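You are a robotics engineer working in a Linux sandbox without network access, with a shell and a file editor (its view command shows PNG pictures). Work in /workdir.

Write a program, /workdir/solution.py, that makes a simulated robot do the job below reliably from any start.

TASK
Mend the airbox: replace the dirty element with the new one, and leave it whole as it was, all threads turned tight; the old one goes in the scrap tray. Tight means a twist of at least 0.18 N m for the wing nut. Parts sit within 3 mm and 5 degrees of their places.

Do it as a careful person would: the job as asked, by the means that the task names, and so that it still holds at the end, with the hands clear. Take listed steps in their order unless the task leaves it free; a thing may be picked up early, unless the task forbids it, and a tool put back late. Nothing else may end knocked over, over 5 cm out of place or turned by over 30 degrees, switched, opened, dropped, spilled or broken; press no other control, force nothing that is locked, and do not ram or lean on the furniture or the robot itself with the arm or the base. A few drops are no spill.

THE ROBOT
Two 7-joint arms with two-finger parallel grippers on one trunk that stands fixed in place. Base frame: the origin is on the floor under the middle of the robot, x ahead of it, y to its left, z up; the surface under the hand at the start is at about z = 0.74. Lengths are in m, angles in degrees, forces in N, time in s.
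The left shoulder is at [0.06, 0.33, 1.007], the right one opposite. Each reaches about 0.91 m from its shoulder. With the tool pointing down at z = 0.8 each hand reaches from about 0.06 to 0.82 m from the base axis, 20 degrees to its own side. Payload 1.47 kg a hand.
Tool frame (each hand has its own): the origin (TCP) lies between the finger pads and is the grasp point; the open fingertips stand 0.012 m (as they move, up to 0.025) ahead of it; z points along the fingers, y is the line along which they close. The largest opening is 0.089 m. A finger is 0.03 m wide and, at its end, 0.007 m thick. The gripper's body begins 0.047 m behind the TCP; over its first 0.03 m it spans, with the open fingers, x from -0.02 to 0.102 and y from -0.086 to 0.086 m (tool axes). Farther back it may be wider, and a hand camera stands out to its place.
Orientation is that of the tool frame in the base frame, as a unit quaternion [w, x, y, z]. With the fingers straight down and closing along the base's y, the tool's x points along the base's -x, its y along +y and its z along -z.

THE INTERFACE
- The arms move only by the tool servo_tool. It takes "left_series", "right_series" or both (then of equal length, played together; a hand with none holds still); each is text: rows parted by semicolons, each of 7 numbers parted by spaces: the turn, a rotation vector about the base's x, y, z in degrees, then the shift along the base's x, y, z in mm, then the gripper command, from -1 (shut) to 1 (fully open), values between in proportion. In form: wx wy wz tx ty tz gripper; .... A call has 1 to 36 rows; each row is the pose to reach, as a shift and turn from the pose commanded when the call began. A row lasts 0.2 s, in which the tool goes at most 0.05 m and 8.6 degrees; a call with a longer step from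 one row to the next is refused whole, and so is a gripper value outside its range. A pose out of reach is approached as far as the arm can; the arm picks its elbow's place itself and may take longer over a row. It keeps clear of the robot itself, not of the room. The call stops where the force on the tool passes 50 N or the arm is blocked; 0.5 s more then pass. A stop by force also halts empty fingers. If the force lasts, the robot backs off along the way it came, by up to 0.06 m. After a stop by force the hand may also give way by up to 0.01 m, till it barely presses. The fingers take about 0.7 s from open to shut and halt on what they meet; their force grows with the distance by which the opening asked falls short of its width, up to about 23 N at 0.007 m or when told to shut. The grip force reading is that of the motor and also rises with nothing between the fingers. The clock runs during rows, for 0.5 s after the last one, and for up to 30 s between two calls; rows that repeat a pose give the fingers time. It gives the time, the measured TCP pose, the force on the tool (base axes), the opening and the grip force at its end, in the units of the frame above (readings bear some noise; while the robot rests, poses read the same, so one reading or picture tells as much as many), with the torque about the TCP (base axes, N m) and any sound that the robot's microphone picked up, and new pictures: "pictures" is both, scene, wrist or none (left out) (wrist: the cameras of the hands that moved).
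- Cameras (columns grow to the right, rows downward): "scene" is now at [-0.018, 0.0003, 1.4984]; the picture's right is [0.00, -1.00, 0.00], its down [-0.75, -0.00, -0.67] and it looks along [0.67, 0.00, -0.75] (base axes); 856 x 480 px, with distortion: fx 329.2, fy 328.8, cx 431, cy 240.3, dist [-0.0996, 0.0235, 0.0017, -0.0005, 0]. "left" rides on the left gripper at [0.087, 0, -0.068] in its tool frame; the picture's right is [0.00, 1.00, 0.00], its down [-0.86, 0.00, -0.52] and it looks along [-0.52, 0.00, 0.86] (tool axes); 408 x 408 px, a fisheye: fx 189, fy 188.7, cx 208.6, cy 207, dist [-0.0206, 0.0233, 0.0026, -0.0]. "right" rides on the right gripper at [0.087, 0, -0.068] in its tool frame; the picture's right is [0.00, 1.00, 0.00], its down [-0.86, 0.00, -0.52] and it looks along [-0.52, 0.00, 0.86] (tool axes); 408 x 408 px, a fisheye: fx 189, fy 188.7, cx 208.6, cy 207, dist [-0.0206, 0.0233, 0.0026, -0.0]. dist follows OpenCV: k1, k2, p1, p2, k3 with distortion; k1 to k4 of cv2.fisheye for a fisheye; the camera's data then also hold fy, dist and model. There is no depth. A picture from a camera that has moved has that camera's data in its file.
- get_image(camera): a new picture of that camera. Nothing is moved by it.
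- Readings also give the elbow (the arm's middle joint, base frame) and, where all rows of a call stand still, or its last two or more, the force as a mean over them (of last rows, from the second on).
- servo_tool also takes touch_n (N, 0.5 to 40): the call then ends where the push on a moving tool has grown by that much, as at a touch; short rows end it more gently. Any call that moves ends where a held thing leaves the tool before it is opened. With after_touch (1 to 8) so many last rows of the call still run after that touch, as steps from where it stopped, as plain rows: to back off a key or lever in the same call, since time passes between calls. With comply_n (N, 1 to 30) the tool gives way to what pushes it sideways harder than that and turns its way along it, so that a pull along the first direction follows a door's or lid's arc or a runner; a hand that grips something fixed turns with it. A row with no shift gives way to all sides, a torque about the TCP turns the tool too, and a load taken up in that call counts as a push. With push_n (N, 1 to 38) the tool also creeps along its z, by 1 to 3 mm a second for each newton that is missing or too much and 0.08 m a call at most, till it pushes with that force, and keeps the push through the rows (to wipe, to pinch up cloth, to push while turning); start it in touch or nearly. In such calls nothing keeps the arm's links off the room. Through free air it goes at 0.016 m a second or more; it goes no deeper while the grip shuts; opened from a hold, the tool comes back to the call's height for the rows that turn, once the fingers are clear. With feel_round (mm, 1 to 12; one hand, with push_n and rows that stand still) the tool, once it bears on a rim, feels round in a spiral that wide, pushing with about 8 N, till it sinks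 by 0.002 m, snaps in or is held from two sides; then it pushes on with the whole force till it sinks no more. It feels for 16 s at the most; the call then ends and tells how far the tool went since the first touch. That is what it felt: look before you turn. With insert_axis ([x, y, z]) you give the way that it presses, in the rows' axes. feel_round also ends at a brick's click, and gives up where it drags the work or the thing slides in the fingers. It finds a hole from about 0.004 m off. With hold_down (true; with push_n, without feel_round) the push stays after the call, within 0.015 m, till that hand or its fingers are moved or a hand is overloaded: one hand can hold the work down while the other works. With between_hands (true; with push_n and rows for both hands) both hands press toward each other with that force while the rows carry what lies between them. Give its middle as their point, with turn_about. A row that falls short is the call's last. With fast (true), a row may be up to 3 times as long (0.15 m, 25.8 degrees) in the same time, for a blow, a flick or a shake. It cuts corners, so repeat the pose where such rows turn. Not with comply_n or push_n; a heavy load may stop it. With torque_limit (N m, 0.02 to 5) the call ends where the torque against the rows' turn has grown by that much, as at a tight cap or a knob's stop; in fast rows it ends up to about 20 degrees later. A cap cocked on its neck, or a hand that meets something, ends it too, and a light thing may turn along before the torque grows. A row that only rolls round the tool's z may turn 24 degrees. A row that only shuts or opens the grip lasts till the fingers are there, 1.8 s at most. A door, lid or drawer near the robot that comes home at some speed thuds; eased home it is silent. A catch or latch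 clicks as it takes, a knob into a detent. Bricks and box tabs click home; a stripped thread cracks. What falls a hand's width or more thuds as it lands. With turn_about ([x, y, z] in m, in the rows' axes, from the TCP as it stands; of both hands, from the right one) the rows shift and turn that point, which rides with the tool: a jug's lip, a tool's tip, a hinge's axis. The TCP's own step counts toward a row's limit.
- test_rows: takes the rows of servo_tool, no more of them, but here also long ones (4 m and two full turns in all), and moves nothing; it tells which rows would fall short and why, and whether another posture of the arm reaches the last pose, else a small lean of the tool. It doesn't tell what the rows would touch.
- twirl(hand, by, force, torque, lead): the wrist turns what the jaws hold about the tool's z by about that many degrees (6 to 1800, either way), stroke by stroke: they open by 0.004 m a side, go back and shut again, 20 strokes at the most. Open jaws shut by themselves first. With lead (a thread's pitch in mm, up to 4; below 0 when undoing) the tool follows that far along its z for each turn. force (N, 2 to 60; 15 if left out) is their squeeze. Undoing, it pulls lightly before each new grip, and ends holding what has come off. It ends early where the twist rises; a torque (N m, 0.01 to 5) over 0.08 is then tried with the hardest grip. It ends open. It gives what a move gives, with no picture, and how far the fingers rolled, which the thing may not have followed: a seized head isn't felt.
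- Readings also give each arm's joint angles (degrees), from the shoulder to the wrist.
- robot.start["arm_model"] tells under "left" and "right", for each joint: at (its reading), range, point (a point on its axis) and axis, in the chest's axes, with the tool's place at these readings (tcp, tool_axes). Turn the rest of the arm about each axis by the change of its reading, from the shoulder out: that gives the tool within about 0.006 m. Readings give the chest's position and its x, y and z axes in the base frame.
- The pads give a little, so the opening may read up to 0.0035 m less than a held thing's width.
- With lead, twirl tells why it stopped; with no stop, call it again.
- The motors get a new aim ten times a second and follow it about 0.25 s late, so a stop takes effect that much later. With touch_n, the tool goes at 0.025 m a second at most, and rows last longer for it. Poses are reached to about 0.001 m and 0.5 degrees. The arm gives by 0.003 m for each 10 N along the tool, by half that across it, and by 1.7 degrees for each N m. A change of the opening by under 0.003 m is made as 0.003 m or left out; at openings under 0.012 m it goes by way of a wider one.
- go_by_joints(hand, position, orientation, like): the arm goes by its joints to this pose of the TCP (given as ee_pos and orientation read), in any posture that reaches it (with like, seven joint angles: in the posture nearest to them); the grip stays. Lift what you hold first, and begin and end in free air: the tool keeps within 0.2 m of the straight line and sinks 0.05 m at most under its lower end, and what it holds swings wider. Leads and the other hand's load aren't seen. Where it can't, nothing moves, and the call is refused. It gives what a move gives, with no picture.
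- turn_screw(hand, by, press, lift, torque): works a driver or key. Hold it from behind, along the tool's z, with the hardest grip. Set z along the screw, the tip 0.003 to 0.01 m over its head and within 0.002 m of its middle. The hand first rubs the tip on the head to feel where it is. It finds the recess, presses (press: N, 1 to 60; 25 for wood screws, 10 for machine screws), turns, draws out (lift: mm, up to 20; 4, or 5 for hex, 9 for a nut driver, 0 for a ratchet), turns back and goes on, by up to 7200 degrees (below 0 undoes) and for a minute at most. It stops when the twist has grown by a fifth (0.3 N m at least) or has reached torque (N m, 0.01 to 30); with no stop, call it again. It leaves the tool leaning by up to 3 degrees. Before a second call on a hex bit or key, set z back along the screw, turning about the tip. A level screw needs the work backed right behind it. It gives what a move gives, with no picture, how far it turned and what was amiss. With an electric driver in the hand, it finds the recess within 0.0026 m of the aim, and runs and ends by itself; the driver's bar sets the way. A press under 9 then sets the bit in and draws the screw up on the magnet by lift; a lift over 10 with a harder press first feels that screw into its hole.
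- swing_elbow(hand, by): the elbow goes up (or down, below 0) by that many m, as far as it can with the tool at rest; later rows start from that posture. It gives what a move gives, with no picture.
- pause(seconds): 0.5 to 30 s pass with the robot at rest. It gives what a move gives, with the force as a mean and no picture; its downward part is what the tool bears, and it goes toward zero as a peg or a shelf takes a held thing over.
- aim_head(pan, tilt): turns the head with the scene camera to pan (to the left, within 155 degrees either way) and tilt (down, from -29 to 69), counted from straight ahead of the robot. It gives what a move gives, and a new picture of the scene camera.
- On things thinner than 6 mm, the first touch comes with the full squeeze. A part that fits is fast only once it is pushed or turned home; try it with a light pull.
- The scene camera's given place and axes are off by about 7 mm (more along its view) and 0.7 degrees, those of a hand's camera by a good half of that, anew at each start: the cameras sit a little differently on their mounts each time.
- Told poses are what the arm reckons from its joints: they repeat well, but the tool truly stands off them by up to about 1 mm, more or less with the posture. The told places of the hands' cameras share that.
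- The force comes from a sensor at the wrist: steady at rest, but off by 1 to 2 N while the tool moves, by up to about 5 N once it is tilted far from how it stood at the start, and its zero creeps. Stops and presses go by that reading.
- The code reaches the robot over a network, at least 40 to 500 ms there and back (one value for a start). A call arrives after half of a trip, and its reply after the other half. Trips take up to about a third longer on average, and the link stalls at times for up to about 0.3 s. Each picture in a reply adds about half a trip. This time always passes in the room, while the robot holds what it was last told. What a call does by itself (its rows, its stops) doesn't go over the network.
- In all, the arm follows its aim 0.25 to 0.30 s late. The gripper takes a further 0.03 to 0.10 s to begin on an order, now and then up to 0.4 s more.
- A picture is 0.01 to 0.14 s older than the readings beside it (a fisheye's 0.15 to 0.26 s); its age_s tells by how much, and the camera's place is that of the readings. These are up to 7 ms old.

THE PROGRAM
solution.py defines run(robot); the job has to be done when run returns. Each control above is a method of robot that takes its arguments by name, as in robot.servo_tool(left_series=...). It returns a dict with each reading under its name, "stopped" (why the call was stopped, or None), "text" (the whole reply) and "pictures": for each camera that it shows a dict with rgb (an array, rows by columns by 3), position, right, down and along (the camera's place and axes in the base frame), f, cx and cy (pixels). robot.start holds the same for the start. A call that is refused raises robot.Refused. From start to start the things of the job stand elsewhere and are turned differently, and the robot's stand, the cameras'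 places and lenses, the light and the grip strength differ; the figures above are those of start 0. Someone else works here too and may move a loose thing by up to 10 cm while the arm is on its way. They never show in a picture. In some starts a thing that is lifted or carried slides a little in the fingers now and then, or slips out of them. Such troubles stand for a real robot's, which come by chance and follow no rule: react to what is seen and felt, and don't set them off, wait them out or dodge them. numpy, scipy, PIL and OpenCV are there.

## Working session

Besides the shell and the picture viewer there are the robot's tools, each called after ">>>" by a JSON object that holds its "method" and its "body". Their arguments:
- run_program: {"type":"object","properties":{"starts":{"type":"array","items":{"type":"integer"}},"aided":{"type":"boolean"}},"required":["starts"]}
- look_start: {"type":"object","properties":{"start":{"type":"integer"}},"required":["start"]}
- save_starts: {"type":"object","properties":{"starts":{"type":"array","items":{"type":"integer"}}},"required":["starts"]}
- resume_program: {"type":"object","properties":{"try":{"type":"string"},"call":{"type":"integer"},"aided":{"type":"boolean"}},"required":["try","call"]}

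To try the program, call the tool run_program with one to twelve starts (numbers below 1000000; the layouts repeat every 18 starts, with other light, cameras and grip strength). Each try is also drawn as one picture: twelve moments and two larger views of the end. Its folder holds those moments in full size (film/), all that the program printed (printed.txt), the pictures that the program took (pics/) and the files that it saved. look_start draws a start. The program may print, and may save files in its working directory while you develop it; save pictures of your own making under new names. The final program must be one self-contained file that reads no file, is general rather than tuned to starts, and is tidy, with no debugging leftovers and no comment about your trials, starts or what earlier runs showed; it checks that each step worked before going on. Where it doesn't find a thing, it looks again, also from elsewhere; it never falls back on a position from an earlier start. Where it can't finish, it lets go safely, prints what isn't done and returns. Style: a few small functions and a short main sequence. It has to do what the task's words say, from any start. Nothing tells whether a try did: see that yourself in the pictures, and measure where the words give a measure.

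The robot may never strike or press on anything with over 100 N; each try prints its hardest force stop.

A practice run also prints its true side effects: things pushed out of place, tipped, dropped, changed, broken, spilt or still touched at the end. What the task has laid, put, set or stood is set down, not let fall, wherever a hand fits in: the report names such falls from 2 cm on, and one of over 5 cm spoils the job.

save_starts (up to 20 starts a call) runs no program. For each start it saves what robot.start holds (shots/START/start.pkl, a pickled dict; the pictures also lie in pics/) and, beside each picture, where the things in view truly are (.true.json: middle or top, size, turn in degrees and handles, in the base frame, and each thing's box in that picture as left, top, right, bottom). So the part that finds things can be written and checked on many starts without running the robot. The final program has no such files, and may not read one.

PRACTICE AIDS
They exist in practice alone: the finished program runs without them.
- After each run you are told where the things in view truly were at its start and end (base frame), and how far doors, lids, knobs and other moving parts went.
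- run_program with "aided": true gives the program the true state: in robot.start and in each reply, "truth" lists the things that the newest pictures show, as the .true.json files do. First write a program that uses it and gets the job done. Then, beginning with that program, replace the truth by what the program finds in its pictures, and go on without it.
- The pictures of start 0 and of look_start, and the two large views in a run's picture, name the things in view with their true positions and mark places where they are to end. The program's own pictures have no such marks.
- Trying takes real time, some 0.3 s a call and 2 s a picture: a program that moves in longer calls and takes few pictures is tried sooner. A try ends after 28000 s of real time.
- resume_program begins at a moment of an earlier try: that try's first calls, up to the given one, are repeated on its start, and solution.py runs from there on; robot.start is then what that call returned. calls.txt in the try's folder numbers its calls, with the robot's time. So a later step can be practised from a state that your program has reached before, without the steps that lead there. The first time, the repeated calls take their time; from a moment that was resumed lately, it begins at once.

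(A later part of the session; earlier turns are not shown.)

```bash
cd /workdir; wc -l dev/main.py; sed -n 1,440p dev/main.py
```

```text
871 dev/main.py
"""Mends the airbox: nut and lid off, dirty element to the scrap tray, new element, lid and nut on.

Lengths are in m and angles in degrees. A thing's foot is the middle of its underside.
"""
from dataclasses import dataclass

import cv2
import numpy as np
from scipy.ndimage import gaussian_filter, gaussian_filter1d, map_coordinates, maximum_filter
from scipy.optimize import least_squares
from scipy.spatial.transform import Rotation

UP = np.array([0.0, 0.0, 1.0])
TRIES = 10  # rounds allowed for each step
TRAVEL = 0.19  # height of the hand over the bench at which a load clears the stud
REACH = 0.68  # from the shoulder, with the fingers straight down
PLAY = 0.021  # how much wider than a thing the fingers open
LID_TOUCH = 0.1158  # height of the hand over the bench when open fingertips rest on the fitted lid
PINCH = 0.038  # height of the hand over the nut's foot when it holds the flats of the wings
PITCH = 0.001
THREAD = 0.006  # how far the nut travels on the stud
TIGHT = 0.4  # N m
CELL = 0.003  # grid of the colour search
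NEAR, FAR = 0.012, 0.16  # reach of the search for a thing that should not have moved, and for one that may have


class Mishap(Exception):
    """Something went wrong that another round may put right."""


def heading(angle):
    angle = np.radians(angle)
    return np.stack([np.cos(angle), np.sin(angle), 0 * angle], -1)


def apart(a, b):
    """Distance as seen from above."""
    return np.linalg.norm((a - b)[..., :2], axis=-1)


def fingers_down(yaw, lean=0):
    """The hand's orientation; a lean swings the fingers toward the camera's side."""
    return Rotation.from_euler("yz", [180 + lean, yaw], degrees=True)


# Seeing


class View:
    """A picture and its camera; mount is the camera's shift and turn from its told place."""

    def __init__(self, picture, mount=np.zeros(6)):
        told = np.array([picture["right"], picture["down"], picture["along"]])
        self.picture, self.rgb = picture, picture["rgb"].astype(np.float32)
        self.origin = picture["position"] + mount[:3] @ told
        self.axes = Rotation.from_rotvec(mount[3:]).as_matrix() @ told

    def project(self, points):
        lens, k = self.picture, self.picture["dist"]
        local = (points - self.origin) @ self.axes.T
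        off = np.linalg.norm(local[..., :2], axis=-1, keepdims=True) + 1e-12
        angle = np.arctan2(off, local[..., 2:])
        if lens["model"] == "fisheye":
            xy = local[..., :2] / off * angle * np.polyval([*k[::-1], 1], angle**2)
        else:
            r, skew = np.tan(np.minimum(angle, 1.2)), np.array([k[3], k[2]])
            xy = local[..., :2] / off * r
            xy = xy * (np.polyval([k[4], k[1], k[0], 1], r**2) + 2 * (xy @ skew)[..., None]) + skew * r**2
        return xy * [lens["f"], lens["fy"]] + [lens["cx"], lens["cy"]]

    def coloured(self, hues):
        """The pixels in a range of hues, or the black ones if there is no range."""
        hue, strength, value = cv2.split(cv2.cvtColor(cv2.GaussianBlur(self.rgb, (3, 3), 0), cv2.COLOR_RGB2HSV))
        if hues is None:
            return np.float32(value < 0.35 * np.percentile(value, 75))
        return np.float32(((hue - hues[0]) % 360 < hues[1] - hues[0]) & (strength > 0.5) & (value > 35))


def sample(image, pixels):
    return map_coordinates(image, [pixels[..., 1], pixels[..., 0]], order=1)


def grid(half, step):
    ticks = np.arange(-round(half / step), round(half / step) + 1) * step
    return np.stack(np.meshgrid(ticks, ticks, [0], indexing="ij"), -1)[:, :, 0]


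def match(view, thing, around, reach, levels):
    """Where the thing's colour best fills its outline, as (score, foot, index of the outline)."""
    mask, outlines = view.coloured(thing.hues), thing.outlines()
    margin, best = len(outlines[0]) // 2, (0, around, 0)
    for level in levels:
        feet = grid(reach + margin * CELL, CELL) + [*around[:2], level]
        plan = sample(mask, view.project(feet + thing.mark * UP))
        for index, inside in enumerate(outlines):
            pattern = np.float32(inside / inside.sum() - ~inside / (~inside).sum())
            fit = cv2.matchTemplate(plan, pattern, cv2.TM_CCORR)
            i, j = np.unravel_index(fit.argmax(), fit.shape)
            if fit[i, j] > best[0]:
                best = fit[i, j], feet[i + margin, j + margin], index
    return best


def posed(points, pose):
    """A part's own points in the room; the pose is its foot and its tilt about x and y (radians)."""
    return pose[:3] + points @ Rotation.from_rotvec([*pose[3:], 0]).as_matrix().T


def rim_edges(view, part, pose, reach):
    """Colour edges near a round part's rims: rows of (point of the part, pixel, outward normal)."""
    image = -view.rgb.max(2) if part.hues is None else view.rgb[..., 0] - view.rgb[..., 1]
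    angles, steps, edges = np.arange(0, 360, 3.0), np.arange(-reach, reach + 0.1, 0.25), []
    for radius, side in part.rims():
        points = radius * heading(angles) + part.mark * UP
        wall_shows = side * ((view.origin - posed(points, pose)) * heading(angles)).sum(1) > 0
        points[wall_shows, 2] -= part.skirt
        pixels = view.project(posed(points, pose))
        along = view.project(posed(points + 0.001 * heading(angles + 90), pose)) - pixels
        normal = side * along[:, ::-1] * [-1, 1] / np.linalg.norm(along, axis=1, keepdims=True)
        profile = sample(image, pixels[:, None] + steps[:, None] * normal[:, None])
        fall = -4 * gaussian_filter1d(profile, 3, order=1, mode="nearest")
        peak, height = steps[fall.argmax(1), None], fall.max(1, keepdims=True)
        weight = np.maximum(fall - 0.6 * height, 1e-9) * (abs(steps - peak) < 2)
        pixels += (weight @ steps / weight.sum(1))[:, None] * normal
        edges.append(np.c_[points, pixels, normal][((height > 6) & (abs(peak) < reach))[:, 0]])
    return np.vstack(edges)


def misfit(view, pose, edges):
    return ((view.project(posed(edges[:, :3], pose)) - edges[:, 3:5]) * edges[:, 5:]).sum(1)


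def fit_rims(view, part, foot):
    """The pose of a round part near this foot, and the share of its rims that the picture bears out."""
    start = pose = np.r_[foot, 0, 0]
    for reach in (10, 6, 3, 3):
        edges = rim_edges(view, part, pose, reach)
        pose = least_squares(lambda p: np.r_[misfit(view, p, edges), (p - start) * [50, 50, 50, 20, 20]],
                             pose, loss="cauchy", f_scale=reach / 6, x_scale=[1, 1, 1, 10, 10]).x
    return pose, (abs(misfit(view, pose, edges)) < 0.7).sum() / (120 * len(part.rims()))


def calibrate(pictures, lid, level):
    """From pictures taken round the lid: the camera's mount and the lid's foot, whose level is known."""
    def pose(x):
        return np.r_[x[6:], level, 0, 0]

    def errors(x):
        return np.concatenate([misfit(View(p, x[:6]), pose(x), e) for p, e in zip(pictures, edges)])

    feet = [match(View(p), lid, lid.foot, 0.06, [level])[1] for p in pictures]
    x = np.r_[np.zeros(6), np.mean(feet, 0)[:2]]
    for reach in (14, 7, 3, 3):
        edges = [rim_edges(View(p, x[:6]), lid, pose(x), reach) for p in pictures]
        x = least_squares(lambda x: np.r_[errors(x), 100 * x[:6]], x,
                          loss="cauchy", f_scale=reach / 6, x_scale=0.001).x
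    if (abs(errors(x)) < 0.7).sum() < 60 * len(pictures):
        raise Mishap("the views of the lid do not agree")
    return x[:6], pose(x)[:3]


def dark_hole(view, around, reach):
    """The darkest spot with bare metal all round it, and its contrast."""
    points = grid(reach + 0.005, 0.0005) + around
    pixels = view.project(points)
    most, least = (gaussian_filter(sample(image, pixels), 1.5) for image in (view.rgb.max(2), view.rgb.min(2)))
    metal = least * (least > 0.6 * most)
    ring = np.min([np.roll(metal, np.rint(10 * heading(a)[:2]).astype(int), (0, 1)) for a in range(0, 360, 30)], 0)
    fit, points = gaussian_filter((ring - most) / (ring + 20), 1)[10:-10, 10:-10], points[10:-10, 10:-10]
    near = apart(points, points.reshape(-1, 3)[fit.argmax()]) < 0.003
    weight = np.maximum(fit - 0.7 * fit.max(), 1e-9) * near
    return np.tensordot(weight, points, 2) / weight.sum(), fit.max()


def wing_angle(views, foot):
    """The direction of the nut's wings: that in which their outline lies on edges in the pictures."""
    angles, score = np.arange(0, 360, 2.0), 0
    outline = np.array([(9, 15), (12, 21), (14, 21), (16, 21), (18, 18), (19, 15), (18, 11)]) / 1000
    points = np.array([foot + r * heading(angles) + face * heading(angles + 90) + z * UP
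                       for r, z in outline for face in (-0.0025, 0.0025)])
    for view in views:
        smooth = gaussian_filter(np.log(view.rgb + 20), (0.7, 0.7, 0))
        slope = np.sqrt(np.square(np.gradient(smooth, axis=(0, 1))).sum((0, 3)))
        score += np.log(sample(slope, view.project(points)) + 0.02).mean(0).reshape(2, -1).sum(0)
    return angles[gaussian_filter1d(score, 2, mode="wrap").argmax()]


def slopes(view, blur):
    """The slope of the picture's brightness, as complex numbers."""
    down, right = np.gradient(gaussian_filter(np.log(view.rgb.mean(2) + 20), blur))
    return right + 1j * down


def speck(view, around, reach):
    """The place that is roughest against the bench all round it, and its contrast."""
    points = grid(reach + 0.03, 0.002) + around
    rough = np.minimum(sample(abs(slopes(view, 1)), view.project(points + 0.008 * UP)), 0.05)
    ring = maximum_filter(gaussian_filter(rough, 1), footprint=abs(apart(grid(15, 1), 0) - 15) < 0.5)
    fit, points = (gaussian_filter(rough, 4) / (ring + 0.01))[15:-15, 15:-15], points[15:-15, 15:-15]
    return points.reshape(-1, 3)[fit.argmax()], fit.max()


def nut_edges(lying):
    """The edges that show on the nut as it stands or lies, in short pieces round its foot."""
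    def wings(corners, face):
        steps = np.arange(0, len(corners) - 0.9, 1 / 3)
        r, z = (np.interp(steps, range(len(corners)), c) for c in np.transpose(corners))
        return [np.c_[side * r, face + 0 * r, z] for side in (-1, 1)]

    def circle(r, z, pieces):
        return r * heading(np.linspace(0, 360, pieces + 1)) + z * UP

    corners = [(6, 10.5), (10.5, 19.5), (15, 21), (19, 19), (19, 11), (10.5, 2)]
    if lying:
        tip = Rotation.from_euler("x", -116, degrees=True)
        curves = [tip.apply(c - 10.5 * UP) + 6 * UP for c in (*wings(corners, -2), circle(11, 0, 24))]
    else:
        curves = [*wings(corners[1:4], -2), *wings(corners[1:4], 2), circle(2.5, 10.5, 12), circle(6, 10.5, 24),
                  circle(11, 2, 16)]
    return np.vstack([np.stack([c[:-1], c[1:]], 1) for c in curves]) / 1000


def fit_outline(view, foot, lying):
    """The nut's best place near this foot, as (agreement of the edges' directions, foot, angle, lying)."""
    blur = max(0.001 * view.picture["f"] / np.linalg.norm(foot - view.origin), 0.8)
    slope = blur * (slopes(view, blur) - slopes(view, 4 * blur))
    grain, angle = slope**2 / (abs(slope) ** 2 + 0.02**2), 0
    for reach, step, turns in ((NEAR, 0.0015, np.arange(0, 360, 6)), (0.002, 0.0005, np.arange(-6, 7, 2))):
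        feet, edges = grid(reach, step).reshape(-1, 3) + foot, nut_edges(lying)
        turned = Rotation.from_euler("z", angle + turns[:, None], degrees=True).as_matrix()
        ends = view.project(foot + np.einsum("aij,kej->akei", turned, edges))
        pixels = ends.mean(2) + (view.project(feet) - view.project(foot))[:, None, None]
        along = np.angle((ends[:, :, 1] - ends[:, :, 0]) @ [1, 1j])
        score = -(sample(grain, pixels) * np.exp(-2j * along)).real.mean(-1)
        i, j = np.unravel_index(score.argmax(), score.shape)
        foot, angle = feet[i], angle + turns[j]
    return score.max(), foot, angle, lying


# The things


@dataclass(eq=False)
class Thing:
    """Sizes of a thing, and where it was last seen."""

    name: str
    outer: float  # radius
    mark: float  # height over the foot of the rim or hole that it is known by
    grip: float = 0  # height of the hand over the foot
    width: float = 0  # between the fingers
    seat: float = 0  # height of the foot over the bench when on the airbox
    hues: tuple = None
    inner: float = 0  # radius of an element's bore
    skirt: float = 0  # how far the rim's colour runs down the side
    foot: np.ndarray = None
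    tilt: tuple = (0, 0)
    angle: float = 0

    def lean(self):
        return np.degrees(np.hypot(*self.tilt))

    def sag(self):
        return self.outer * np.sin(np.hypot(*self.tilt))

    def grip_yaw(self, arm):
        return arm.facing(self.foot)

    def grip_point(self, arm, yaw):
        """Where the hand takes it: in the middle, or by the near wall of an element."""
        wall = (self.inner + self.outer) / 2 if self.inner else 0
        return posed(wall * heading(yaw + 90 * arm.side) + self.grip * UP, np.r_[self.foot, self.tilt])


class Round(Thing):
    def rims(self):
        return [(self.outer, 1), (self.inner, -1)] if self.inner else [(self.outer, 1)]

    def outlines(self):
        r = np.linalg.norm(grid(self.outer + 0.012, CELL), axis=-1)
        return [(r >= self.inner) & (r <= self.outer)]

    def by_rims(self, view, around, reach, levels, least):
        score, foot, _ = match(view, self, around, reach, levels)
        pose, support = fit_rims(view, self, foot)
        if min(score, support) < least:
            return False
        self.foot, self.tilt = pose[:3], tuple(pose[3:])
        return True

    def search(self, view, axis, around):
        return self.by_rims(view, around, FAR, axis[2] + np.arange(0, self.seat + 0.04, 0.0145), 0.35)

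    def check(self, view):
        return self.by_rims(view, self.foot, NEAR, [self.foot[2]], 0.2)


class Tray(Thing):
    HALF, FLOOR = 0.1, 0.004

    def outlines(self):
        points = grid(0.15, CELL)
        return [(abs(points @ heading(np.array([a, a + 90])).T) < self.HALF).all(-1) for a in range(0, 90, 5)]

    def search(self, view, axis, around):
        score, foot, index = match(view, self, around, FAR, [axis[2]])
        if score < 0.3:
            return False
        self.foot, self.angle = foot, 5 * index
        return True

    def contains(self, part):
        offset = heading(self.angle + np.array([0, 90])) @ (part.foot - self.foot)
        return max(abs(offset)) < self.HALF - part.outer and part.lean() < 5


class Nut(Thing):
    on_thread, lying = True, False

    def grip_yaw(self, arm):
        """The fingers close on the tips of the wings. Lying wings have to point to the camera's side."""
        if self.lying:
            return arm.wrist_allows(self.angle - 90, self.foot)
        return arm.side * (45 + (arm.side * (self.angle + 90) - 45) % 180)

    def grip_point(self, arm, yaw):
        return self.foot + (0.025 if self.lying else self.grip) * UP

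    def by_hole(self, view, around, reach):
        hole, contrast = dark_hole(view, around + self.mark * UP, reach)
        if contrast < 0.3:
            return False
        self.foot, self.lying = hole - self.mark * UP, False
        self.angle = wing_angle([view], self.foot)
        return True

    def by_outline(self, view, around):
        score, foot, angle, lying = max((fit_outline(view, around, lying) for lying in (False, True)),
                                        key=lambda fit: fit[0])
        if score < 0.3 or not lying:
            return score >= 0.3 and self.by_hole(view, foot, 0.005)
        self.foot, self.angle, self.lying = foot, angle, True
        return True

    def search(self, view, axis, around):
        """On free bench, on the stud, on the lid, or on the bench close by something else."""
        around = np.r_[around[:2], axis[2]]
        spot, contrast = speck(view, around, FAR)
        return (contrast > 0.95 and self.by_outline(view, spot)
                or self.by_hole(view, axis + 0.12 * UP, 0.003) or self.by_hole(view, axis + 0.095 * UP, 0.07)
                or self.by_hole(view, around, FAR) and self.by_outline(view, self.foot))

    def check(self, view):
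        return self.by_outline(view, self.foot) if self.lying else self.by_hole(view, self.foot, NEAR)


# Moving


class Arm:
    """One arm, and what it holds."""

    def __init__(self, robot, name, bench):
        self.robot, self.name, self.readings = robot, name, robot.start
        self.side = 1 if name == "left" else -1
        self.shoulder = np.array([0.06, 0.33 * self.side, 0])
        self.mount = np.zeros(6)
        self.axis = bench * UP  # where the stud's axis meets the bench, as this arm reckons it
        self.aim, self.opening = self.position, 0.089  # what it was last told
        self.held = self.offset = self.held_width = None

    def read(self, key):
        return np.array(self.readings[f"{self.name}_{key}"])

    @property
    def position(self):
        return self.read("ee_pos")

    @property
    def orientation(self):
        return Rotation.from_quat(np.roll(self.read("orientation"), -1))

    @property
    def yaw(self):
        """The hand's turn about the vertical, counted on past half a turn as the wrist joint is."""
        x, y, _ = self.orientation.apply([0, 1, 0])
        rough = self.side * (self.read("joint angles")[6] + 150)
        return rough + (np.degrees(np.arctan2(-x, y)) - rough + 180) % 360 - 180

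    def facing(self, point):
        """The yaw at which the fingers close along the line from the shoulder to the point."""
        x, y, _ = point - self.shoulder
        return np.degrees(np.arctan2(y, x)) + 90 * self.side

    def wrist_allows(self, yaw, point):
        """The same yaw, give or take whole turns, that the wrist can reach over this point."""
        middle = self.facing(point) + 88 * self.side
        return middle + (yaw - middle + 180) % 360 - 180

    def within(self, point, reach=REACH):
        """The nearest point that is neither too far from the shoulder nor too close to it."""
        distance = apart(point, self.shoulder)
        return point + (np.clip(distance, 0.25, reach) / distance - 1) * (point - self.shoulder) * [1, 1, 0]

    def over(self, point, height=TRAVEL):
        return np.r_[point[:2], self.axis[2] + height]

    def picture(self):
        return self.robot.get_image(camera=self.name)["pictures"][self.name]

    def view(self):
        return View(self.picture(), self.mount)

    def play(self, rows, **guard):
        """Runs rows of (turn, shift in mm) and tells whether the guard ended them."""
        text = ";".join(" ".join(f"{v:.3f}" for v in (*row, self.opening / 0.0445 - 1)) for row in rows)
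        self.readings = self.robot.servo_tool(**{f"{self.name}_series": text}, **guard)
        stopped, thing = self.readings["stopped"], self.held
        self.aim = self.position if stopped or "push_n" in guard else self.aim + np.array(rows[-1][3:]) / 1000
        if thing:
            thing.foot = self.position + self.orientation.apply(self.offset)
            if "left the tool" in (stopped or "") or self.read("opening") < 0.75 * self.held_width:
                self.held = None
                raise Mishap(f"the {thing.name} slipped out of the fingers")
        if stopped and not guard:
            raise Mishap(stopped)
        return bool(stopped)

    def go(self, point, yaw=None, lean=0, step=0.035, **guard):
        shift, turn = point - self.aim, 0 if yaw is None else yaw - self.yaw
        tip = (fingers_down(self.yaw, lean) * self.orientation.inv()).as_rotvec()
        count = int(np.ceil(max(np.linalg.norm(shift) / step, np.linalg.norm([turn, *np.degrees(tip)]) / 8.2, 1)))
        rows = [np.r_[(Rotation.from_euler("z", turn * f, degrees=True) * Rotation.from_rotvec(tip * f))
                      .as_rotvec(degrees=True), 1000 * f * shift] for f in np.arange(1, count + 1) / count]
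        stopped = self.play(rows + rows[-1:], **guard)
        if np.linalg.norm(self.position - self.aim) > 0.01:
            self.aim = self.position
            raise Mishap(f"the {self.name} hand fell short")
        return stopped
```

```bash
cd /workdir; sed -n 440,900p dev/main.py
```

```text
    def tuck(self):
        """Brings the elbow up if it has strayed sideways, where it could meet a wall."""
        if abs((self.read("elbow") - self.shoulder) @ heading(self.facing(self.position))) > 0.05:
            self.readings = self.robot.swing_elbow(hand=self.name, by=0.2)

    def rise(self):
        if self.position[2] < self.axis[2] + TRAVEL - 0.003:
            self.go(self.over(self.aim), step=0.02)
        self.tuck()

    def travel(self, point, yaw, opening=None):
        """Up, across and down to the point."""
        self.rise()
        self.opening = opening or self.opening
        self.go(np.maximum(point, self.over(point)), yaw, step=0.02 if self.held else 0.035)
        self.tuck()
        if point[2] < self.position[2] - 0.003:
            self.go(point, yaw, step=0.025)

    def roll(self, by, **guard):
        """Turns about the vertical and follows the thread."""
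        count = int(np.ceil(abs(by) / 7))
        return self.play([f * np.array([0, 0, by, 0, 0, by / 0.36 * PITCH])
                          for f in np.arange(1, count + 1) / count], **guard)

    def jaws(self, opening):
        self.opening = opening
        self.play([np.zeros(6)])

    def hold(self, thing):
        self.offset = self.orientation.inv().apply(thing.foot - self.position)
        self.held, self.held_width = thing, self.read("opening")

    def release(self):
        self.held = None
        self.jaws(min(self.read("opening") + PLAY, 0.089))

    def rest(self):
        home = self.over([0.35, 0.38 * self.side], 0.36)
        if apart(home, self.position) > 0.01:
            self.travel(self.over(self.within(self.aim, 0.55), 0.29), self.facing(self.aim), 0.089)
            self.travel(home, self.facing(home))


class Shop:
    """The robot and all that it knows of the bench."""

    def __init__(self, robot, bench=0.74):
        self.robot, self.arms = robot, [Arm(robot, name, bench) for name in ("left", "right")]
        element = dict(outer=0.07, inner=0.0495, mark=0.048, grip=0.051, width=0.021, seat=0.044)
        self.new = Round("new element", hues=(13, 38), skirt=0.004, **element)
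        self.old = Round("dirty element", skirt=0.048, **element)
        self.lid = Round("lid", 0.076, mark=0.006, grip=0.035, width=0.039, seat=0.087, hues=(-15, 13), skirt=0.006)
        self.nut = Nut("wing nut", 0.019, mark=0.0105, grip=0.028, width=0.038, seat=0.111)
        self.tray = Tray("scrap tray", 0.13, mark=0.025, hues=(38, 68))
        self.airbox = bench * UP

    def arm_for(self, *points):
        """The arm best placed for these points; the other one gets out of the way."""
        arm, other = sorted(self.arms, key=lambda a: apart(np.array(points), a.shoulder).max())
        other.rest()
        return arm


def overviews(shop):
    yield View(shop.robot.get_image(camera="scene")["pictures"]["scene"])
    for arm in shop.arms:
        yield arm.view()
    for pan in (25, -25, 0):
        yield View(shop.robot.aim_head(pan=pan, tilt=48)["pictures"]["scene"])


def scan(levels, views):
    """Searches the whole bench for things, each at its level, and returns those that no view showed."""
    missing = list(levels)
    for view in views:
        for thing in list(missing):
            score, foot, _ = match(view, thing, np.array([0.55, 0, 0]), 0.6, [levels[thing]])
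            if score > 0.55:
                thing.foot = foot
                missing.remove(thing)
        if not missing:
            break
    return missing


def look(arm, thing, spot):
    """Searches for a thing from above a spot."""
    yaw = arm.facing(spot)
    over = arm.over(spot + thing.grip_point(arm, yaw) - thing.foot)
    arm.travel(arm.within(over), yaw, None if arm.held else thing.width + PLAY)
    return thing.search(arm.view(), arm.axis, spot)


def find(shop, arm, thing):
    """Looks for a thing where it last was, then round about, then everywhere, until it is right below."""
    last = thing.foot
    spots = last + np.array([[0, 0, 0], [-0.1, 0, 0], [-0.03, 0.12, 0], [-0.03, -0.12, 0]])
    if thing is shop.nut:
        spots = [*spots, *(arm.axis + 0.25 * heading(np.arange(90, 271, 45)))]
    for spot in spots:
        for _ in range(3):
            if not look(arm, thing, spot):
                break
            if apart(thing.foot, spot) < 0.03:
                return
            spot = thing.foot
    thing.foot = last
    if thing is not shop.nut:
        arm.rest()
        scan({thing: arm.axis[2]}, overviews(shop))
    raise Mishap(f"the {thing.name} is not where it was")


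def confirm(arm, thing):
    """Looks again at a thing that should not have moved."""
    last = thing.foot
    if not thing.check(arm.view()) or apart(thing.foot, last) > 0.007:
        raise Mishap(f"the {thing.name} has moved")


def grasp(arm, thing):
    yaw = thing.grip_yaw(arm)
    arm.travel(arm.over(thing.grip_point(arm, yaw)), yaw, thing.width + PLAY)
    for height in (0.045, 0):
        if arm.go(thing.grip_point(arm, yaw) + height * UP, yaw, step=0.005, touch_n=5):
            raise Mishap(f"the fingers met something on the way to the {thing.name}")
        confirm(arm, thing)
        yaw += (thing.grip_yaw(arm) - yaw + 90) % 180 - 90
    arm.jaws(0)
    if abs(arm.read("opening") - thing.width) > 0.005:
        raise Mishap(f"the fingers missed the {thing.name}")
    confirm(arm, thing)
    arm.hold(thing)


def carry(arm, foot, yaw):
    """Brings the held thing to just over a place."""
    arm.travel(foot - fingers_down(yaw).apply(arm.offset) + (0.033 + arm.held.sag()) * UP, yaw)


def lower(arm, foot, feel=False):
    """Lowers the held thing till it bears. If asked, it feels for a seat that it has not sunk into."""
    thing = arm.held
    arm.go(foot - arm.orientation.apply(arm.offset) - 0.008 * UP, step=0.003, touch_n=3)
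    if feel and thing.foot[2] > foot[2] + 0.002:
        arm.play(np.zeros((3, 6)), push_n=5, feel_round=4)
        arm.go(arm.aim - 0.008 * UP, step=0.001, touch_n=3)
    if thing.foot[2] > foot[2] + 0.012 + thing.sag():
        raise Mishap(f"the {thing.name} came down on something")


def room(shop, thing, spot):
    """How far the spot is from everything but this thing."""
    others = (shop.new, shop.old, shop.lid, shop.nut, shop.tray)
    return min(apart(spot, other.foot) - other.outer for other in others if other is not thing)


def free_spot(shop, arm, thing):
    """The place in front of the airbox that leaves this thing most room. The nut leaves the lid's place free."""
    radius, kept = (0.27, free_spot(shop, arm, shop.lid)) if thing is shop.nut else (0.21, np.inf)
    spots = [arm.within(spot, 0.6) for spot in arm.axis + radius * heading(np.arange(135, 226, 3.0))]
    return max(spots, key=lambda spot: min(room(shop, thing, spot), apart(spot, kept) - shop.lid.outer))


def set_aside(shop, arm):
    """Sets the held thing down on free bench."""
    scan({t: arm.axis[2] for t in (shop.new, shop.tray) if t is not arm.held}, [next(overviews(shop))])
    spot = free_spot(shop, arm, arm.held)
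    by_flats = arm.held_width < 0.01
    carry(arm, spot, 150 * arm.side if by_flats else arm.facing(spot))
    lower(arm, spot)
    arm.release()


def on_bench(arm, thing):
    return thing.foot[2] < arm.axis[2] + 0.008


# The wing nut


def stroke(arm, nut, sense, **guard):
    """Takes the wings by their flats and turns them up to half a turn (sense 1 undoes)."""
    end = 150 * arm.side + 90 * sense
    by = sense * (10 + (sense * (end - nut.angle) - 10) % 180)
    arm.opening = nut.width + PLAY
    arm.go(np.r_[arm.axis[:2], nut.foot[2] + PINCH], end - by)
    arm.jaws(0)
    if not 0.002 < arm.read("opening") < 0.01:
        raise Mishap("the fingers missed the wings")
    before, yaw = arm.position, arm.yaw
    stopped = arm.roll(by, **guard)
    if abs(arm.yaw - yaw) > 160:
        arm.axis[:2] = (before + arm.position + 2 * arm.axis)[:2] / 4  # the hand has swung round the stud
    nut.angle, nut.foot = arm.yaw, np.r_[arm.axis[:2], nut.foot[2] + (arm.yaw - yaw) / 360 * PITCH]
    return stopped


def comes_off(arm):
    """Pulls lightly at the nut."""
    level = arm.position[2]
    arm.play([[0, 0, 0, 0, 0, 5]] * 2)
    return arm.position[2] > level + 0.002 and arm.read("ft_force")[2] > -3 and arm.read("opening") > 0.002


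def face_wings(arm, nut):
    """Looks at the nut on the stud from two sides for the direction of its wings."""
    views = []
    for yaw in (110, 170):
        arm.travel(arm.over(arm.axis), yaw * arm.side, nut.width + PLAY)
        views.append(arm.view())
    nut.angle = wing_angle(views, nut.foot)


def unscrew(arm, nut):
    """Turns the nut till it comes off, and keeps hold of it."""
    face_wings(arm, nut)
    for _ in range(24):
        stroke(arm, nut, 1)
        if comes_off(arm):
            nut.on_thread, nut.foot = False, arm.position - PINCH * UP
            return arm.hold(nut)
        arm.jaws(nut.width + PLAY)
    raise Mishap("the wing nut does not come off")


def pull_clear(shop, arm, nut):
    """Draws the nut out from beside the airbox or the tray, with the hand leaning away from them."""
    away = max(np.arange(0, 360, 10.0), key=lambda angle: room(shop, nut, nut.foot + 0.05 * heading(angle)))
    point, yaw = nut.foot + 0.008 * heading(away) + 0.031 * UP, arm.wrist_allows(away + 180, nut.foot)
    arm.travel(arm.over(point), yaw, nut.width + PLAY)
    arm.go(arm.aim, yaw, lean=-20)
    if arm.go(point, yaw, lean=-20, step=0.005, touch_n=5):
        raise Mishap("there is no room for the fingers beside the wing nut")
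    arm.jaws(0)
    arm.go(point + 0.1 * heading(away), yaw, lean=-20, step=0.005, touch_n=5)
    nut.foot = nut.foot + arm.position - point
    arm.jaws(nut.width + PLAY)


def stand_up(arm):
    """Tips the hand that holds a lying nut till the flange faces down, and sets the nut on the bench."""
    spot, yaw = np.array([arm.axis[0] - 0.21, 0, arm.axis[2]]), 90 * arm.side
    arm.travel(arm.over(spot), yaw)
    arm.go(spot + 0.1 * UP, yaw, lean=70, step=0.02)
    arm.go(spot + 0.045 * UP, yaw, lean=70, step=0.02)
    arm.go(spot + 0.005 * UP, yaw, lean=70, step=0.003, touch_n=3)
    arm.release()
    arm.go(arm.aim + 0.08 * UP, yaw, lean=70)


def start_thread(arm, nut):
    """Feels the held nut onto the stud and turns it till the thread has taken."""
    start = arm.axis + (nut.seat + THREAD) * UP
    carry(arm, start, 150 * arm.side + 90)
    lower(arm, start, feel=True)
    arm.roll(-180)
    if comes_off(arm):
        raise Mishap("the thread has not taken")
    arm.release()
    nut.on_thread, nut.foot = True, start - PITCH / 2 * UP


def screw_down(arm, nut):
    """Turns the nut down, the last bit in small steps, and tells whether it got tight."""
    face_wings(arm, nut)
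    for _ in range(24):
        if stroke(arm, nut, -1, torque_limit=0.15):
            for _ in range(10):
                arm.roll(-2.5)
                if arm.read("torque")[2] > TIGHT:
                    arm.release()
                    return True
            nut.angle = arm.yaw
        arm.jaws(nut.width + PLAY)
        nut.foot[2] = max(nut.foot[2], arm.axis[2] + nut.seat)
    return False


# The steps. Each is called round after round until it finds its work done and returns True.


def tour(shop, arm):
    """Pictures of the lid from several sides and heights."""
    stand, pictures = arm.within(shop.airbox, 0.64), []
    arm.rise()
    for turn, height in ((0, 0.23), (0, 0.165), (90, 0.165), (90, 0.23), (180, 0.19)):
        arm.go(stand + height * UP, arm.facing(stand) + turn * arm.side)
        pictures.append(arm.picture())
    return pictures


def survey(shop):
    """Finds the things, sets both hand cameras right on the lid and takes the lid's height by touch."""
    lid, bench, tours = shop.lid, shop.airbox[2], {}
    for arm in shop.arms:
        arm.rest()
    for thing in scan({lid: bench + lid.seat, shop.new: bench, shop.tray: bench}, overviews(shop)):
        raise Mishap(f"the {thing.name} is not to be seen")
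    shop.airbox[:2] = lid.foot[:2]
    lead = shop.arm_for(shop.airbox)
    for arm in sorted(shop.arms, key=lambda a: a is lead):
        tours[arm] = tour(shop, arm)
        if arm is not lead:
            arm.rest()
    _, foot = calibrate(tours[lead], lid, bench + lid.seat)
    lead.travel(foot + 0.05 * UP, lead.yaw, lid.width + PLAY)
    if not lead.go(foot + 0.01 * UP, step=0.003, touch_n=3):
        raise Mishap("the fingers did not feel the lid")
    shop.airbox[2] = lead.position[2] - LID_TOUCH
    for arm in shop.arms:
        arm.mount, lid.foot = calibrate(tours[arm], lid, shop.airbox[2] + lid.seat)
        arm.axis = lid.foot - lid.seat * UP
    for part in (shop.old, shop.nut):
        part.foot = lead.axis + part.seat * UP
    return True


def remove_nut(shop):
    nut, arm = shop.nut, shop.arm_for(shop.airbox)
    if nut.on_thread:
        unscrew(arm, nut)
    else:
        find(shop, arm, nut)
        if on_bench(arm, nut):
            return True
        grasp(arm, nut)
    set_aside(shop, arm)


def remove_lid(shop):
    lid, arm = shop.lid, shop.arm_for(shop.airbox)
    find(shop, arm, lid)
    if on_bench(arm, lid) and apart(lid.foot, arm.axis) > 0.18:
        return True
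    grasp(arm, lid)
    set_aside(shop, arm)


def scrap_element(shop):
    old, tray = shop.old, shop.tray
    arm = shop.arm_for(old.foot, tray.foot)
    find(shop, arm, old)
    if old.foot[2] < tray.foot[2] + tray.FLOOR + 0.006:
        find(shop, arm, tray)
        if tray.contains(old):
            return True
    grasp(arm, old)
    find(shop, arm, tray)
    carry(arm, tray.foot + tray.FLOOR * UP, arm.facing(tray.foot))
    lower(arm, tray.foot + tray.FLOOR * UP)
    arm.release()


def fit(shop, part):
    arm = shop.arm_for(part.foot, shop.airbox)
    seat = arm.axis + part.seat * UP
    find(shop, arm, part)
    if apart(part.foot, seat) < 0.003 and part.foot[2] < seat[2] + 0.002 and part.lean() < 1.5:
        return True
    grasp(arm, part)
    carry(arm, seat, arm.facing(seat))
    confirm(arm, part)
    arm.hold(part)
    if part.lean() > 5:
        raise Mishap(f"the {part.name} hangs askew in the fingers")
    lower(arm, seat, feel=True)
    arm.release()


def fasten_nut(shop):
    nut = shop.nut
    arm = shop.arm_for(nut.foot, shop.airbox)
    if not nut.on_thread:
        find(shop, arm, nut)
        if on_bench(arm, nut) and min(apart(nut.foot, arm.axis), apart(nut.foot, shop.tray.foot) + 0.02) < 0.18:
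            return pull_clear(shop, arm, nut)
        grasp(arm, nut)
        if nut.lying:
            return stand_up(arm)
        start_thread(arm, nut)
    if screw_down(arm, nut) and nut.foot[2] < arm.axis[2] + nut.seat + 2 * PITCH:
        return True
    unscrew(arm, nut)
    raise Mishap("the wing nut did not go down on the lid")


def let_go(shop):
    """Sets down whatever a hand still holds, and opens and lifts the hands."""
    for arm in shop.arms:
        if arm.held:
            set_aside(shop, arm)
        elif arm.opening == 0:
            arm.release()
        arm.rise()


def persist(shop, step, *arguments):
    for _ in range(TRIES):
        try:
            let_go(shop)
            if step(shop, *arguments):
                return True
        except (Mishap, shop.robot.Refused) as trouble:
            print(f"Trying again: {trouble}")
    return False


def withdraw(shop):
    for arm in shop.arms:
        arm.rest()
    return True


def run(robot):
    shop = Shop(robot)
    steps = [
        ("find the airbox, the new element and the tray", survey),
        ("take off the wing nut", remove_nut),
        ("take off the lid", remove_lid),
        ("put the dirty element in the scrap tray", scrap_element),
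        ("fit the new element", fit, shop.new),
        ("fit the lid", fit, shop.lid),
        ("turn the wing nut tight", fasten_nut),
    ]
    while steps and persist(shop, *steps[0][1:]):
        steps.pop(0)
    if not persist(shop, withdraw):
        steps.append(("take the hands away",))
    print("Not done: " + "; ".join(step[0] for step in steps) if steps else "The airbox is mended.")
```

```bash
cd /workdir; grep -n 'STEP\|MISHAP\|SEE' runs/029_start54/log.txt | head -120; cat dev/harness.py
```

```text
1:STEP survey [array([  0.,   0., 740.]), array([  0.,   0., 740.])]  None
28:STEP remove_nut [array([675. ,  48.1, 740.5]), array([676.3,  48.7, 740.5])] [[np.float64(-0.00143), np.float64(-0.00044), np.float64(-0.00961), np.float64(0.00188), np.float64(-0.00335), np.float64(-0.00291)], [np.float64(-0.00013), np.float64(0.00033), np.float64(-0.00757), np.float64(-0.00394), np.float64(0.00472), np.float64(0.00062)]] [675.   48.1 851.5]
105:  SEE wing nut False search q 1.25 0.45 0.34 0.12 -0.06 -0.01 0.12 [448.5 -97.3 739.9] lean 0.0 ang 240  None
107:  SEE wing nut False search q 1.12 0.34 0.28 0.10 -0.04 -0.03 0.20 [448.5 -97.3 739.9] lean 0.0 ang 240  None
109:  SEE wing nut True search q 1.86 0.36 0.29 0.36 [448.4 -99.9 740.5] lean 0.0 ang 150  None
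111:  SEE wing nut False search q 1.34 0.51 0.30 0.25 -0.05 -0.05 0.25 [448.4 -99.9 740.5] lean 0.0 ang 150  None
113:  SEE wing nut False search q 0.79 -0.06 -0.04 0.08 [448.4 -99.9 740.5] lean 0.0 ang 150  None
115:  SEE wing nut False search q 0.82 0.00 0.00 0.01 [448.4 -99.9 740.5] lean 0.0 ang 150  None
117:  SEE wing nut False search q 0.83 -0.01 0.00 0.17 [448.4 -99.9 740.5] lean 0.0 ang 150  None
119:  SEE wing nut True search q 1.89 0.37 0.37 0.34 [448.7 -99.5 740.5] lean 0.0 ang 150  None
121:  SEE wing nut False search q 1.28 0.54 0.30 0.26 -0.05 -0.01 0.26 [448.7 -99.5 740.5] lean 0.0 ang 150  None
123:  SEE wing nut False search q 1.96 0.51 0.28 0.30 -0.17 -0.01 0.30 [448.7 -99.5 740.5] lean 0.0 ang 150  None
125:  SEE wing nut False search q 0.79 -0.63 -0.02 0.00 [448.7 -99.5 740.5] lean 0.0 ang 150  None
126:MISHAP the wing nut is not where it was
129:  SEE wing nut True search q 1.34 0.43 0.44 [450.  -96.3 740.5] lean 0.0 ang 320 LYING None
130:STEP remove_lid [array([674.9,  49.7, 740.5]), array([676.3,  48.7, 740.5])]  [450.  -96.3 740.5]
133:  SEE lid True search q 0.88 1.00 [674.4  48.1 827.9] lean 1.0 ang 0  None
136:  SEE lid True check q 0.87 0.90 [674.7  48.4 827.9] lean 0.5 ang 0  None
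138:  SEE lid True check q 0.74 0.85 [674.4  48.9 828. ] lean 0.2 ang 0  None
140:  SEE lid True check q 0.71 0.83 [673.8  48.7 828. ] lean 0.1 ang 0  None
149:  SEE lid True search q 0.90 1.00 [474.7 113.4 740.3] lean 0.6 ang 0  None
150:STEP scrap_element [array([674.9,  49.7, 740.5]), array([676.3,  48.7, 740.5])]  [450.  -96.3 740.5]
156:  SEE dirty element True search q 0.62 0.72 [676.1  49.2 783.5] lean 1.0 ang 0  None
159:  SEE dirty element True check q 0.48 0.54 [676.1  48.8 784.3] lean 1.0 ang 0  None
161:  SEE dirty element True check q 0.37 0.47 [675.9  49.1 784.2] lean 0.6 ang 0  None
163:  SEE dirty element True check q 0.39 0.44 [674.4  48.7 784.1] lean 0.6 ang 0  None
166:  SEE scrap tray True search q 0.65 [ 697.  -213.   740.5] lean 0.0 ang 0  None
173:  SEE dirty element True search q 0.74 0.90 [ 697.7 -212.7  743.7] lean 0.7 ang 0  None
175:  SEE scrap tray True search q 0.64 [ 697.  -213.   740.5] lean 0.0 ang 0  None
176:STEP fit [array([674.9,  49.7, 740.5]), array([676.3,  48.7, 740.5])]  [450.  -96.3 740.5]
180:  SEE new element True search q 0.89 0.95 [581.2 295.6 742. ] lean 0.7 ang 0  None
183:  SEE new element True check q 0.80 0.90 [580.7 296.1 741. ] lean 0.4 ang 0  None
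185:  SEE new element True check q 0.77 0.67 [580.4 296.6 741.1] lean 0.4 ang 0  None
187:  SEE new element True check q 0.74 0.68 [578.9 293.5 741.1] lean 0.5 ang 0  None
191:  SEE new element True check q 0.72 0.64 [674.5  49.6 817.4] lean 0.4 ang 0  None
196:  SEE new element True search q 0.90 0.94 [676.4  48.2 785.2] lean 0.3 ang 0  None
197:STEP fit [array([674.9,  49.7, 740.5]), array([676.3,  48.7, 740.5])]  [450.  -96.3 740.5]
199:  SEE lid True search q 0.91 1.00 [474.9 113.6 740. ] lean 0.5 ang 0  None
202:  SEE lid True check q 0.92 0.89 [474.6 114.3 741. ] lean 0.5 ang 0  None
204:  SEE lid True check q 0.81 0.87 [474.3 114.7 741.1] lean 0.4 ang 0  None
206:  SEE lid True check q 0.78 0.87 [473.8 114.9 741.2] lean 0.4 ang 0  None
210:  SEE lid True check q 0.67 0.75 [674.1  50.3 860.8] lean 0.5 ang 0  None
217:  SEE lid True search q 0.88 0.99 [673.8  47.8 828.1] lean 1.1 ang 0  None
218:STEP fasten_nut [array([674.9,  49.7, 740.5]), array([676.3,  48.7, 740.5])]  [450.  -96.3 740.5]
220:  SEE wing nut False search q 1.35 0.48 0.35 0.25 -0.06 -0.02 0.25 [450.  -96.3 740.5] lean 0.0 ang 320 LYING None
222:  SEE wing nut False search q 0.97 0.38 0.28 0.13 -0.04 -0.03 0.21 [450.  -96.3 740.5] lean 0.0 ang 320 LYING None
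224:  SEE wing nut True search q 1.72 0.34 0.31 0.34 [448.2 -99.7 740.5] lean 0.0 ang 150  None
226:  SEE wing nut True search q 1.34 0.48 0.33 0.31 [448.  -99.  740.5] lean 0.0 ang 150  None
229:  SEE wing nut True check q 0.64 [447.7 -98.4 740.5] lean 0.0 ang 150  None
231:  SEE wing nut True check q 0.69 [447.9 -97.8 740.5] lean 0.0 ang 150  None
233:  SEE wing nut True check q 0.67 [447.7 -97.8 740.5] lean 0.0 ang 148  None
296:STEP withdraw [array([674.9,  49.5, 740.5]), array([676.3,  48.7, 740.5])]  [674.9  49.5 851.5]


# ---- dev harness
import pickle as _pk
_LOG=open('log.txt','w'); _PICS=[]; _T={}
np.set_printoptions(precision=1,suppress=True,linewidth=220)
def _log(*a): print(*a,file=_LOG,flush=True)
def _truth(r,name):
    name={'lid':'airbox lid'}.get(name,name)
    for t in r.get('truth') or []:
        if t['name']==name and 'centre' in t: return t
_H={'lid':.012,'wing nut':.0105,'new element':.024,'dirty element':.024,'scrap tray':.015}
_play=Arm.play
def _p(self,rows,**g):
    held=self.held
    try: return _play(self,rows,**g)
    finally:
        r=self.readings; msg=''
        t=_truth(r,held.name) if held else None
        if t: msg='HELD %s err %s tilt %s'%(held.name,(np.array(t['centre'])-_H[held.name]*UP-held.foot)*1000,t['tilt'])
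        n=_truth(r,'wing nut')
        if n and apart(np.array(n['centre']),self.position)<.01: msg+=' nut z %s yaw %s'%(n['centre'][2],n['yaw'])
        _log('%.0f %s'%(r['clock'],self.name[0]),self.position*1000,'d',(self.position-self.aim)*1000,'yaw %.0f op %.1f'%(self.yaw,self.read('opening')*1000),'F',self.read('ft_force'),'Tz',self.read('torque')[2],'J7',self.read('joint angles')[6],'ey %.0f'%(1000*self.read('elbow')[1]),list(g),msg,(r['stopped'] or '')[15:100],r.get('sound') or '')
Arm.play=_p
def _pic(self):
    r=self.robot.get_image(camera=self.name); _T.update(truth=r.get('truth')); return r['pictures'][self.name]
Arm.picture=_pic
_Q=[]
def _rec(f,i):
    def g(*a):
        r=f(*a); _Q.append(r[i]); return r
    return g
match=_rec(match,0); fit_rims=_rec(fit_rims,1); dark_hole=_rec(dark_hole,1); speck=_rec(speck,1); fit_outline=_rec(fit_outline,0)
def _w(f):
    def g(self,view,*a):
        _Q.clear(); ok=f(self,view,*a); t=_truth(_T,self.name)
        _log('  SEE',self.name,bool(ok),f.__name__,'q',*['%.2f'%q for q in _Q],self.foot*1000,'lean %.1f ang %.0f'%(self.lean(),self.angle),'LYING' if getattr(self,'lying',0) else '',t and ('err',(self.foot+_H[self.name]*UP-t['centre'])*1000,t['yaw'],t['tilt']))
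        return ok
    return g
for _c in (Round,Nut,Tray):
    _c.search=_w(_c.search)
    if _c is not Tray: _c.check=_w(_c.check)
_persist=persist
def persist(shop,step,*a):
    _log('STEP',step.__name__,[x.axis*1000 for x in shop.arms],[list(np.round(x.mount,5)) for x in shop.arms] if step is remove_nut else '',shop.nut.foot if shop.nut.foot is None else shop.nut.foot*1000)
    return _persist(shop,step,*a)
_mi=Mishap.__init__
def _m(self,*a): _log('MISHAP',*a); Exception.__init__(self,*a)
Mishap.__init__=_m
_tuck=Arm.tuck
def _tk(self):
    e=self.read('elbow'); r=self.readings; _tuck(self)
    if r is not self.readings: _log('  TUCK',self.name,e*1000,self.read('elbow')*1000,(self.position-self.aim)*1000)
Arm.tuck=_tk
```

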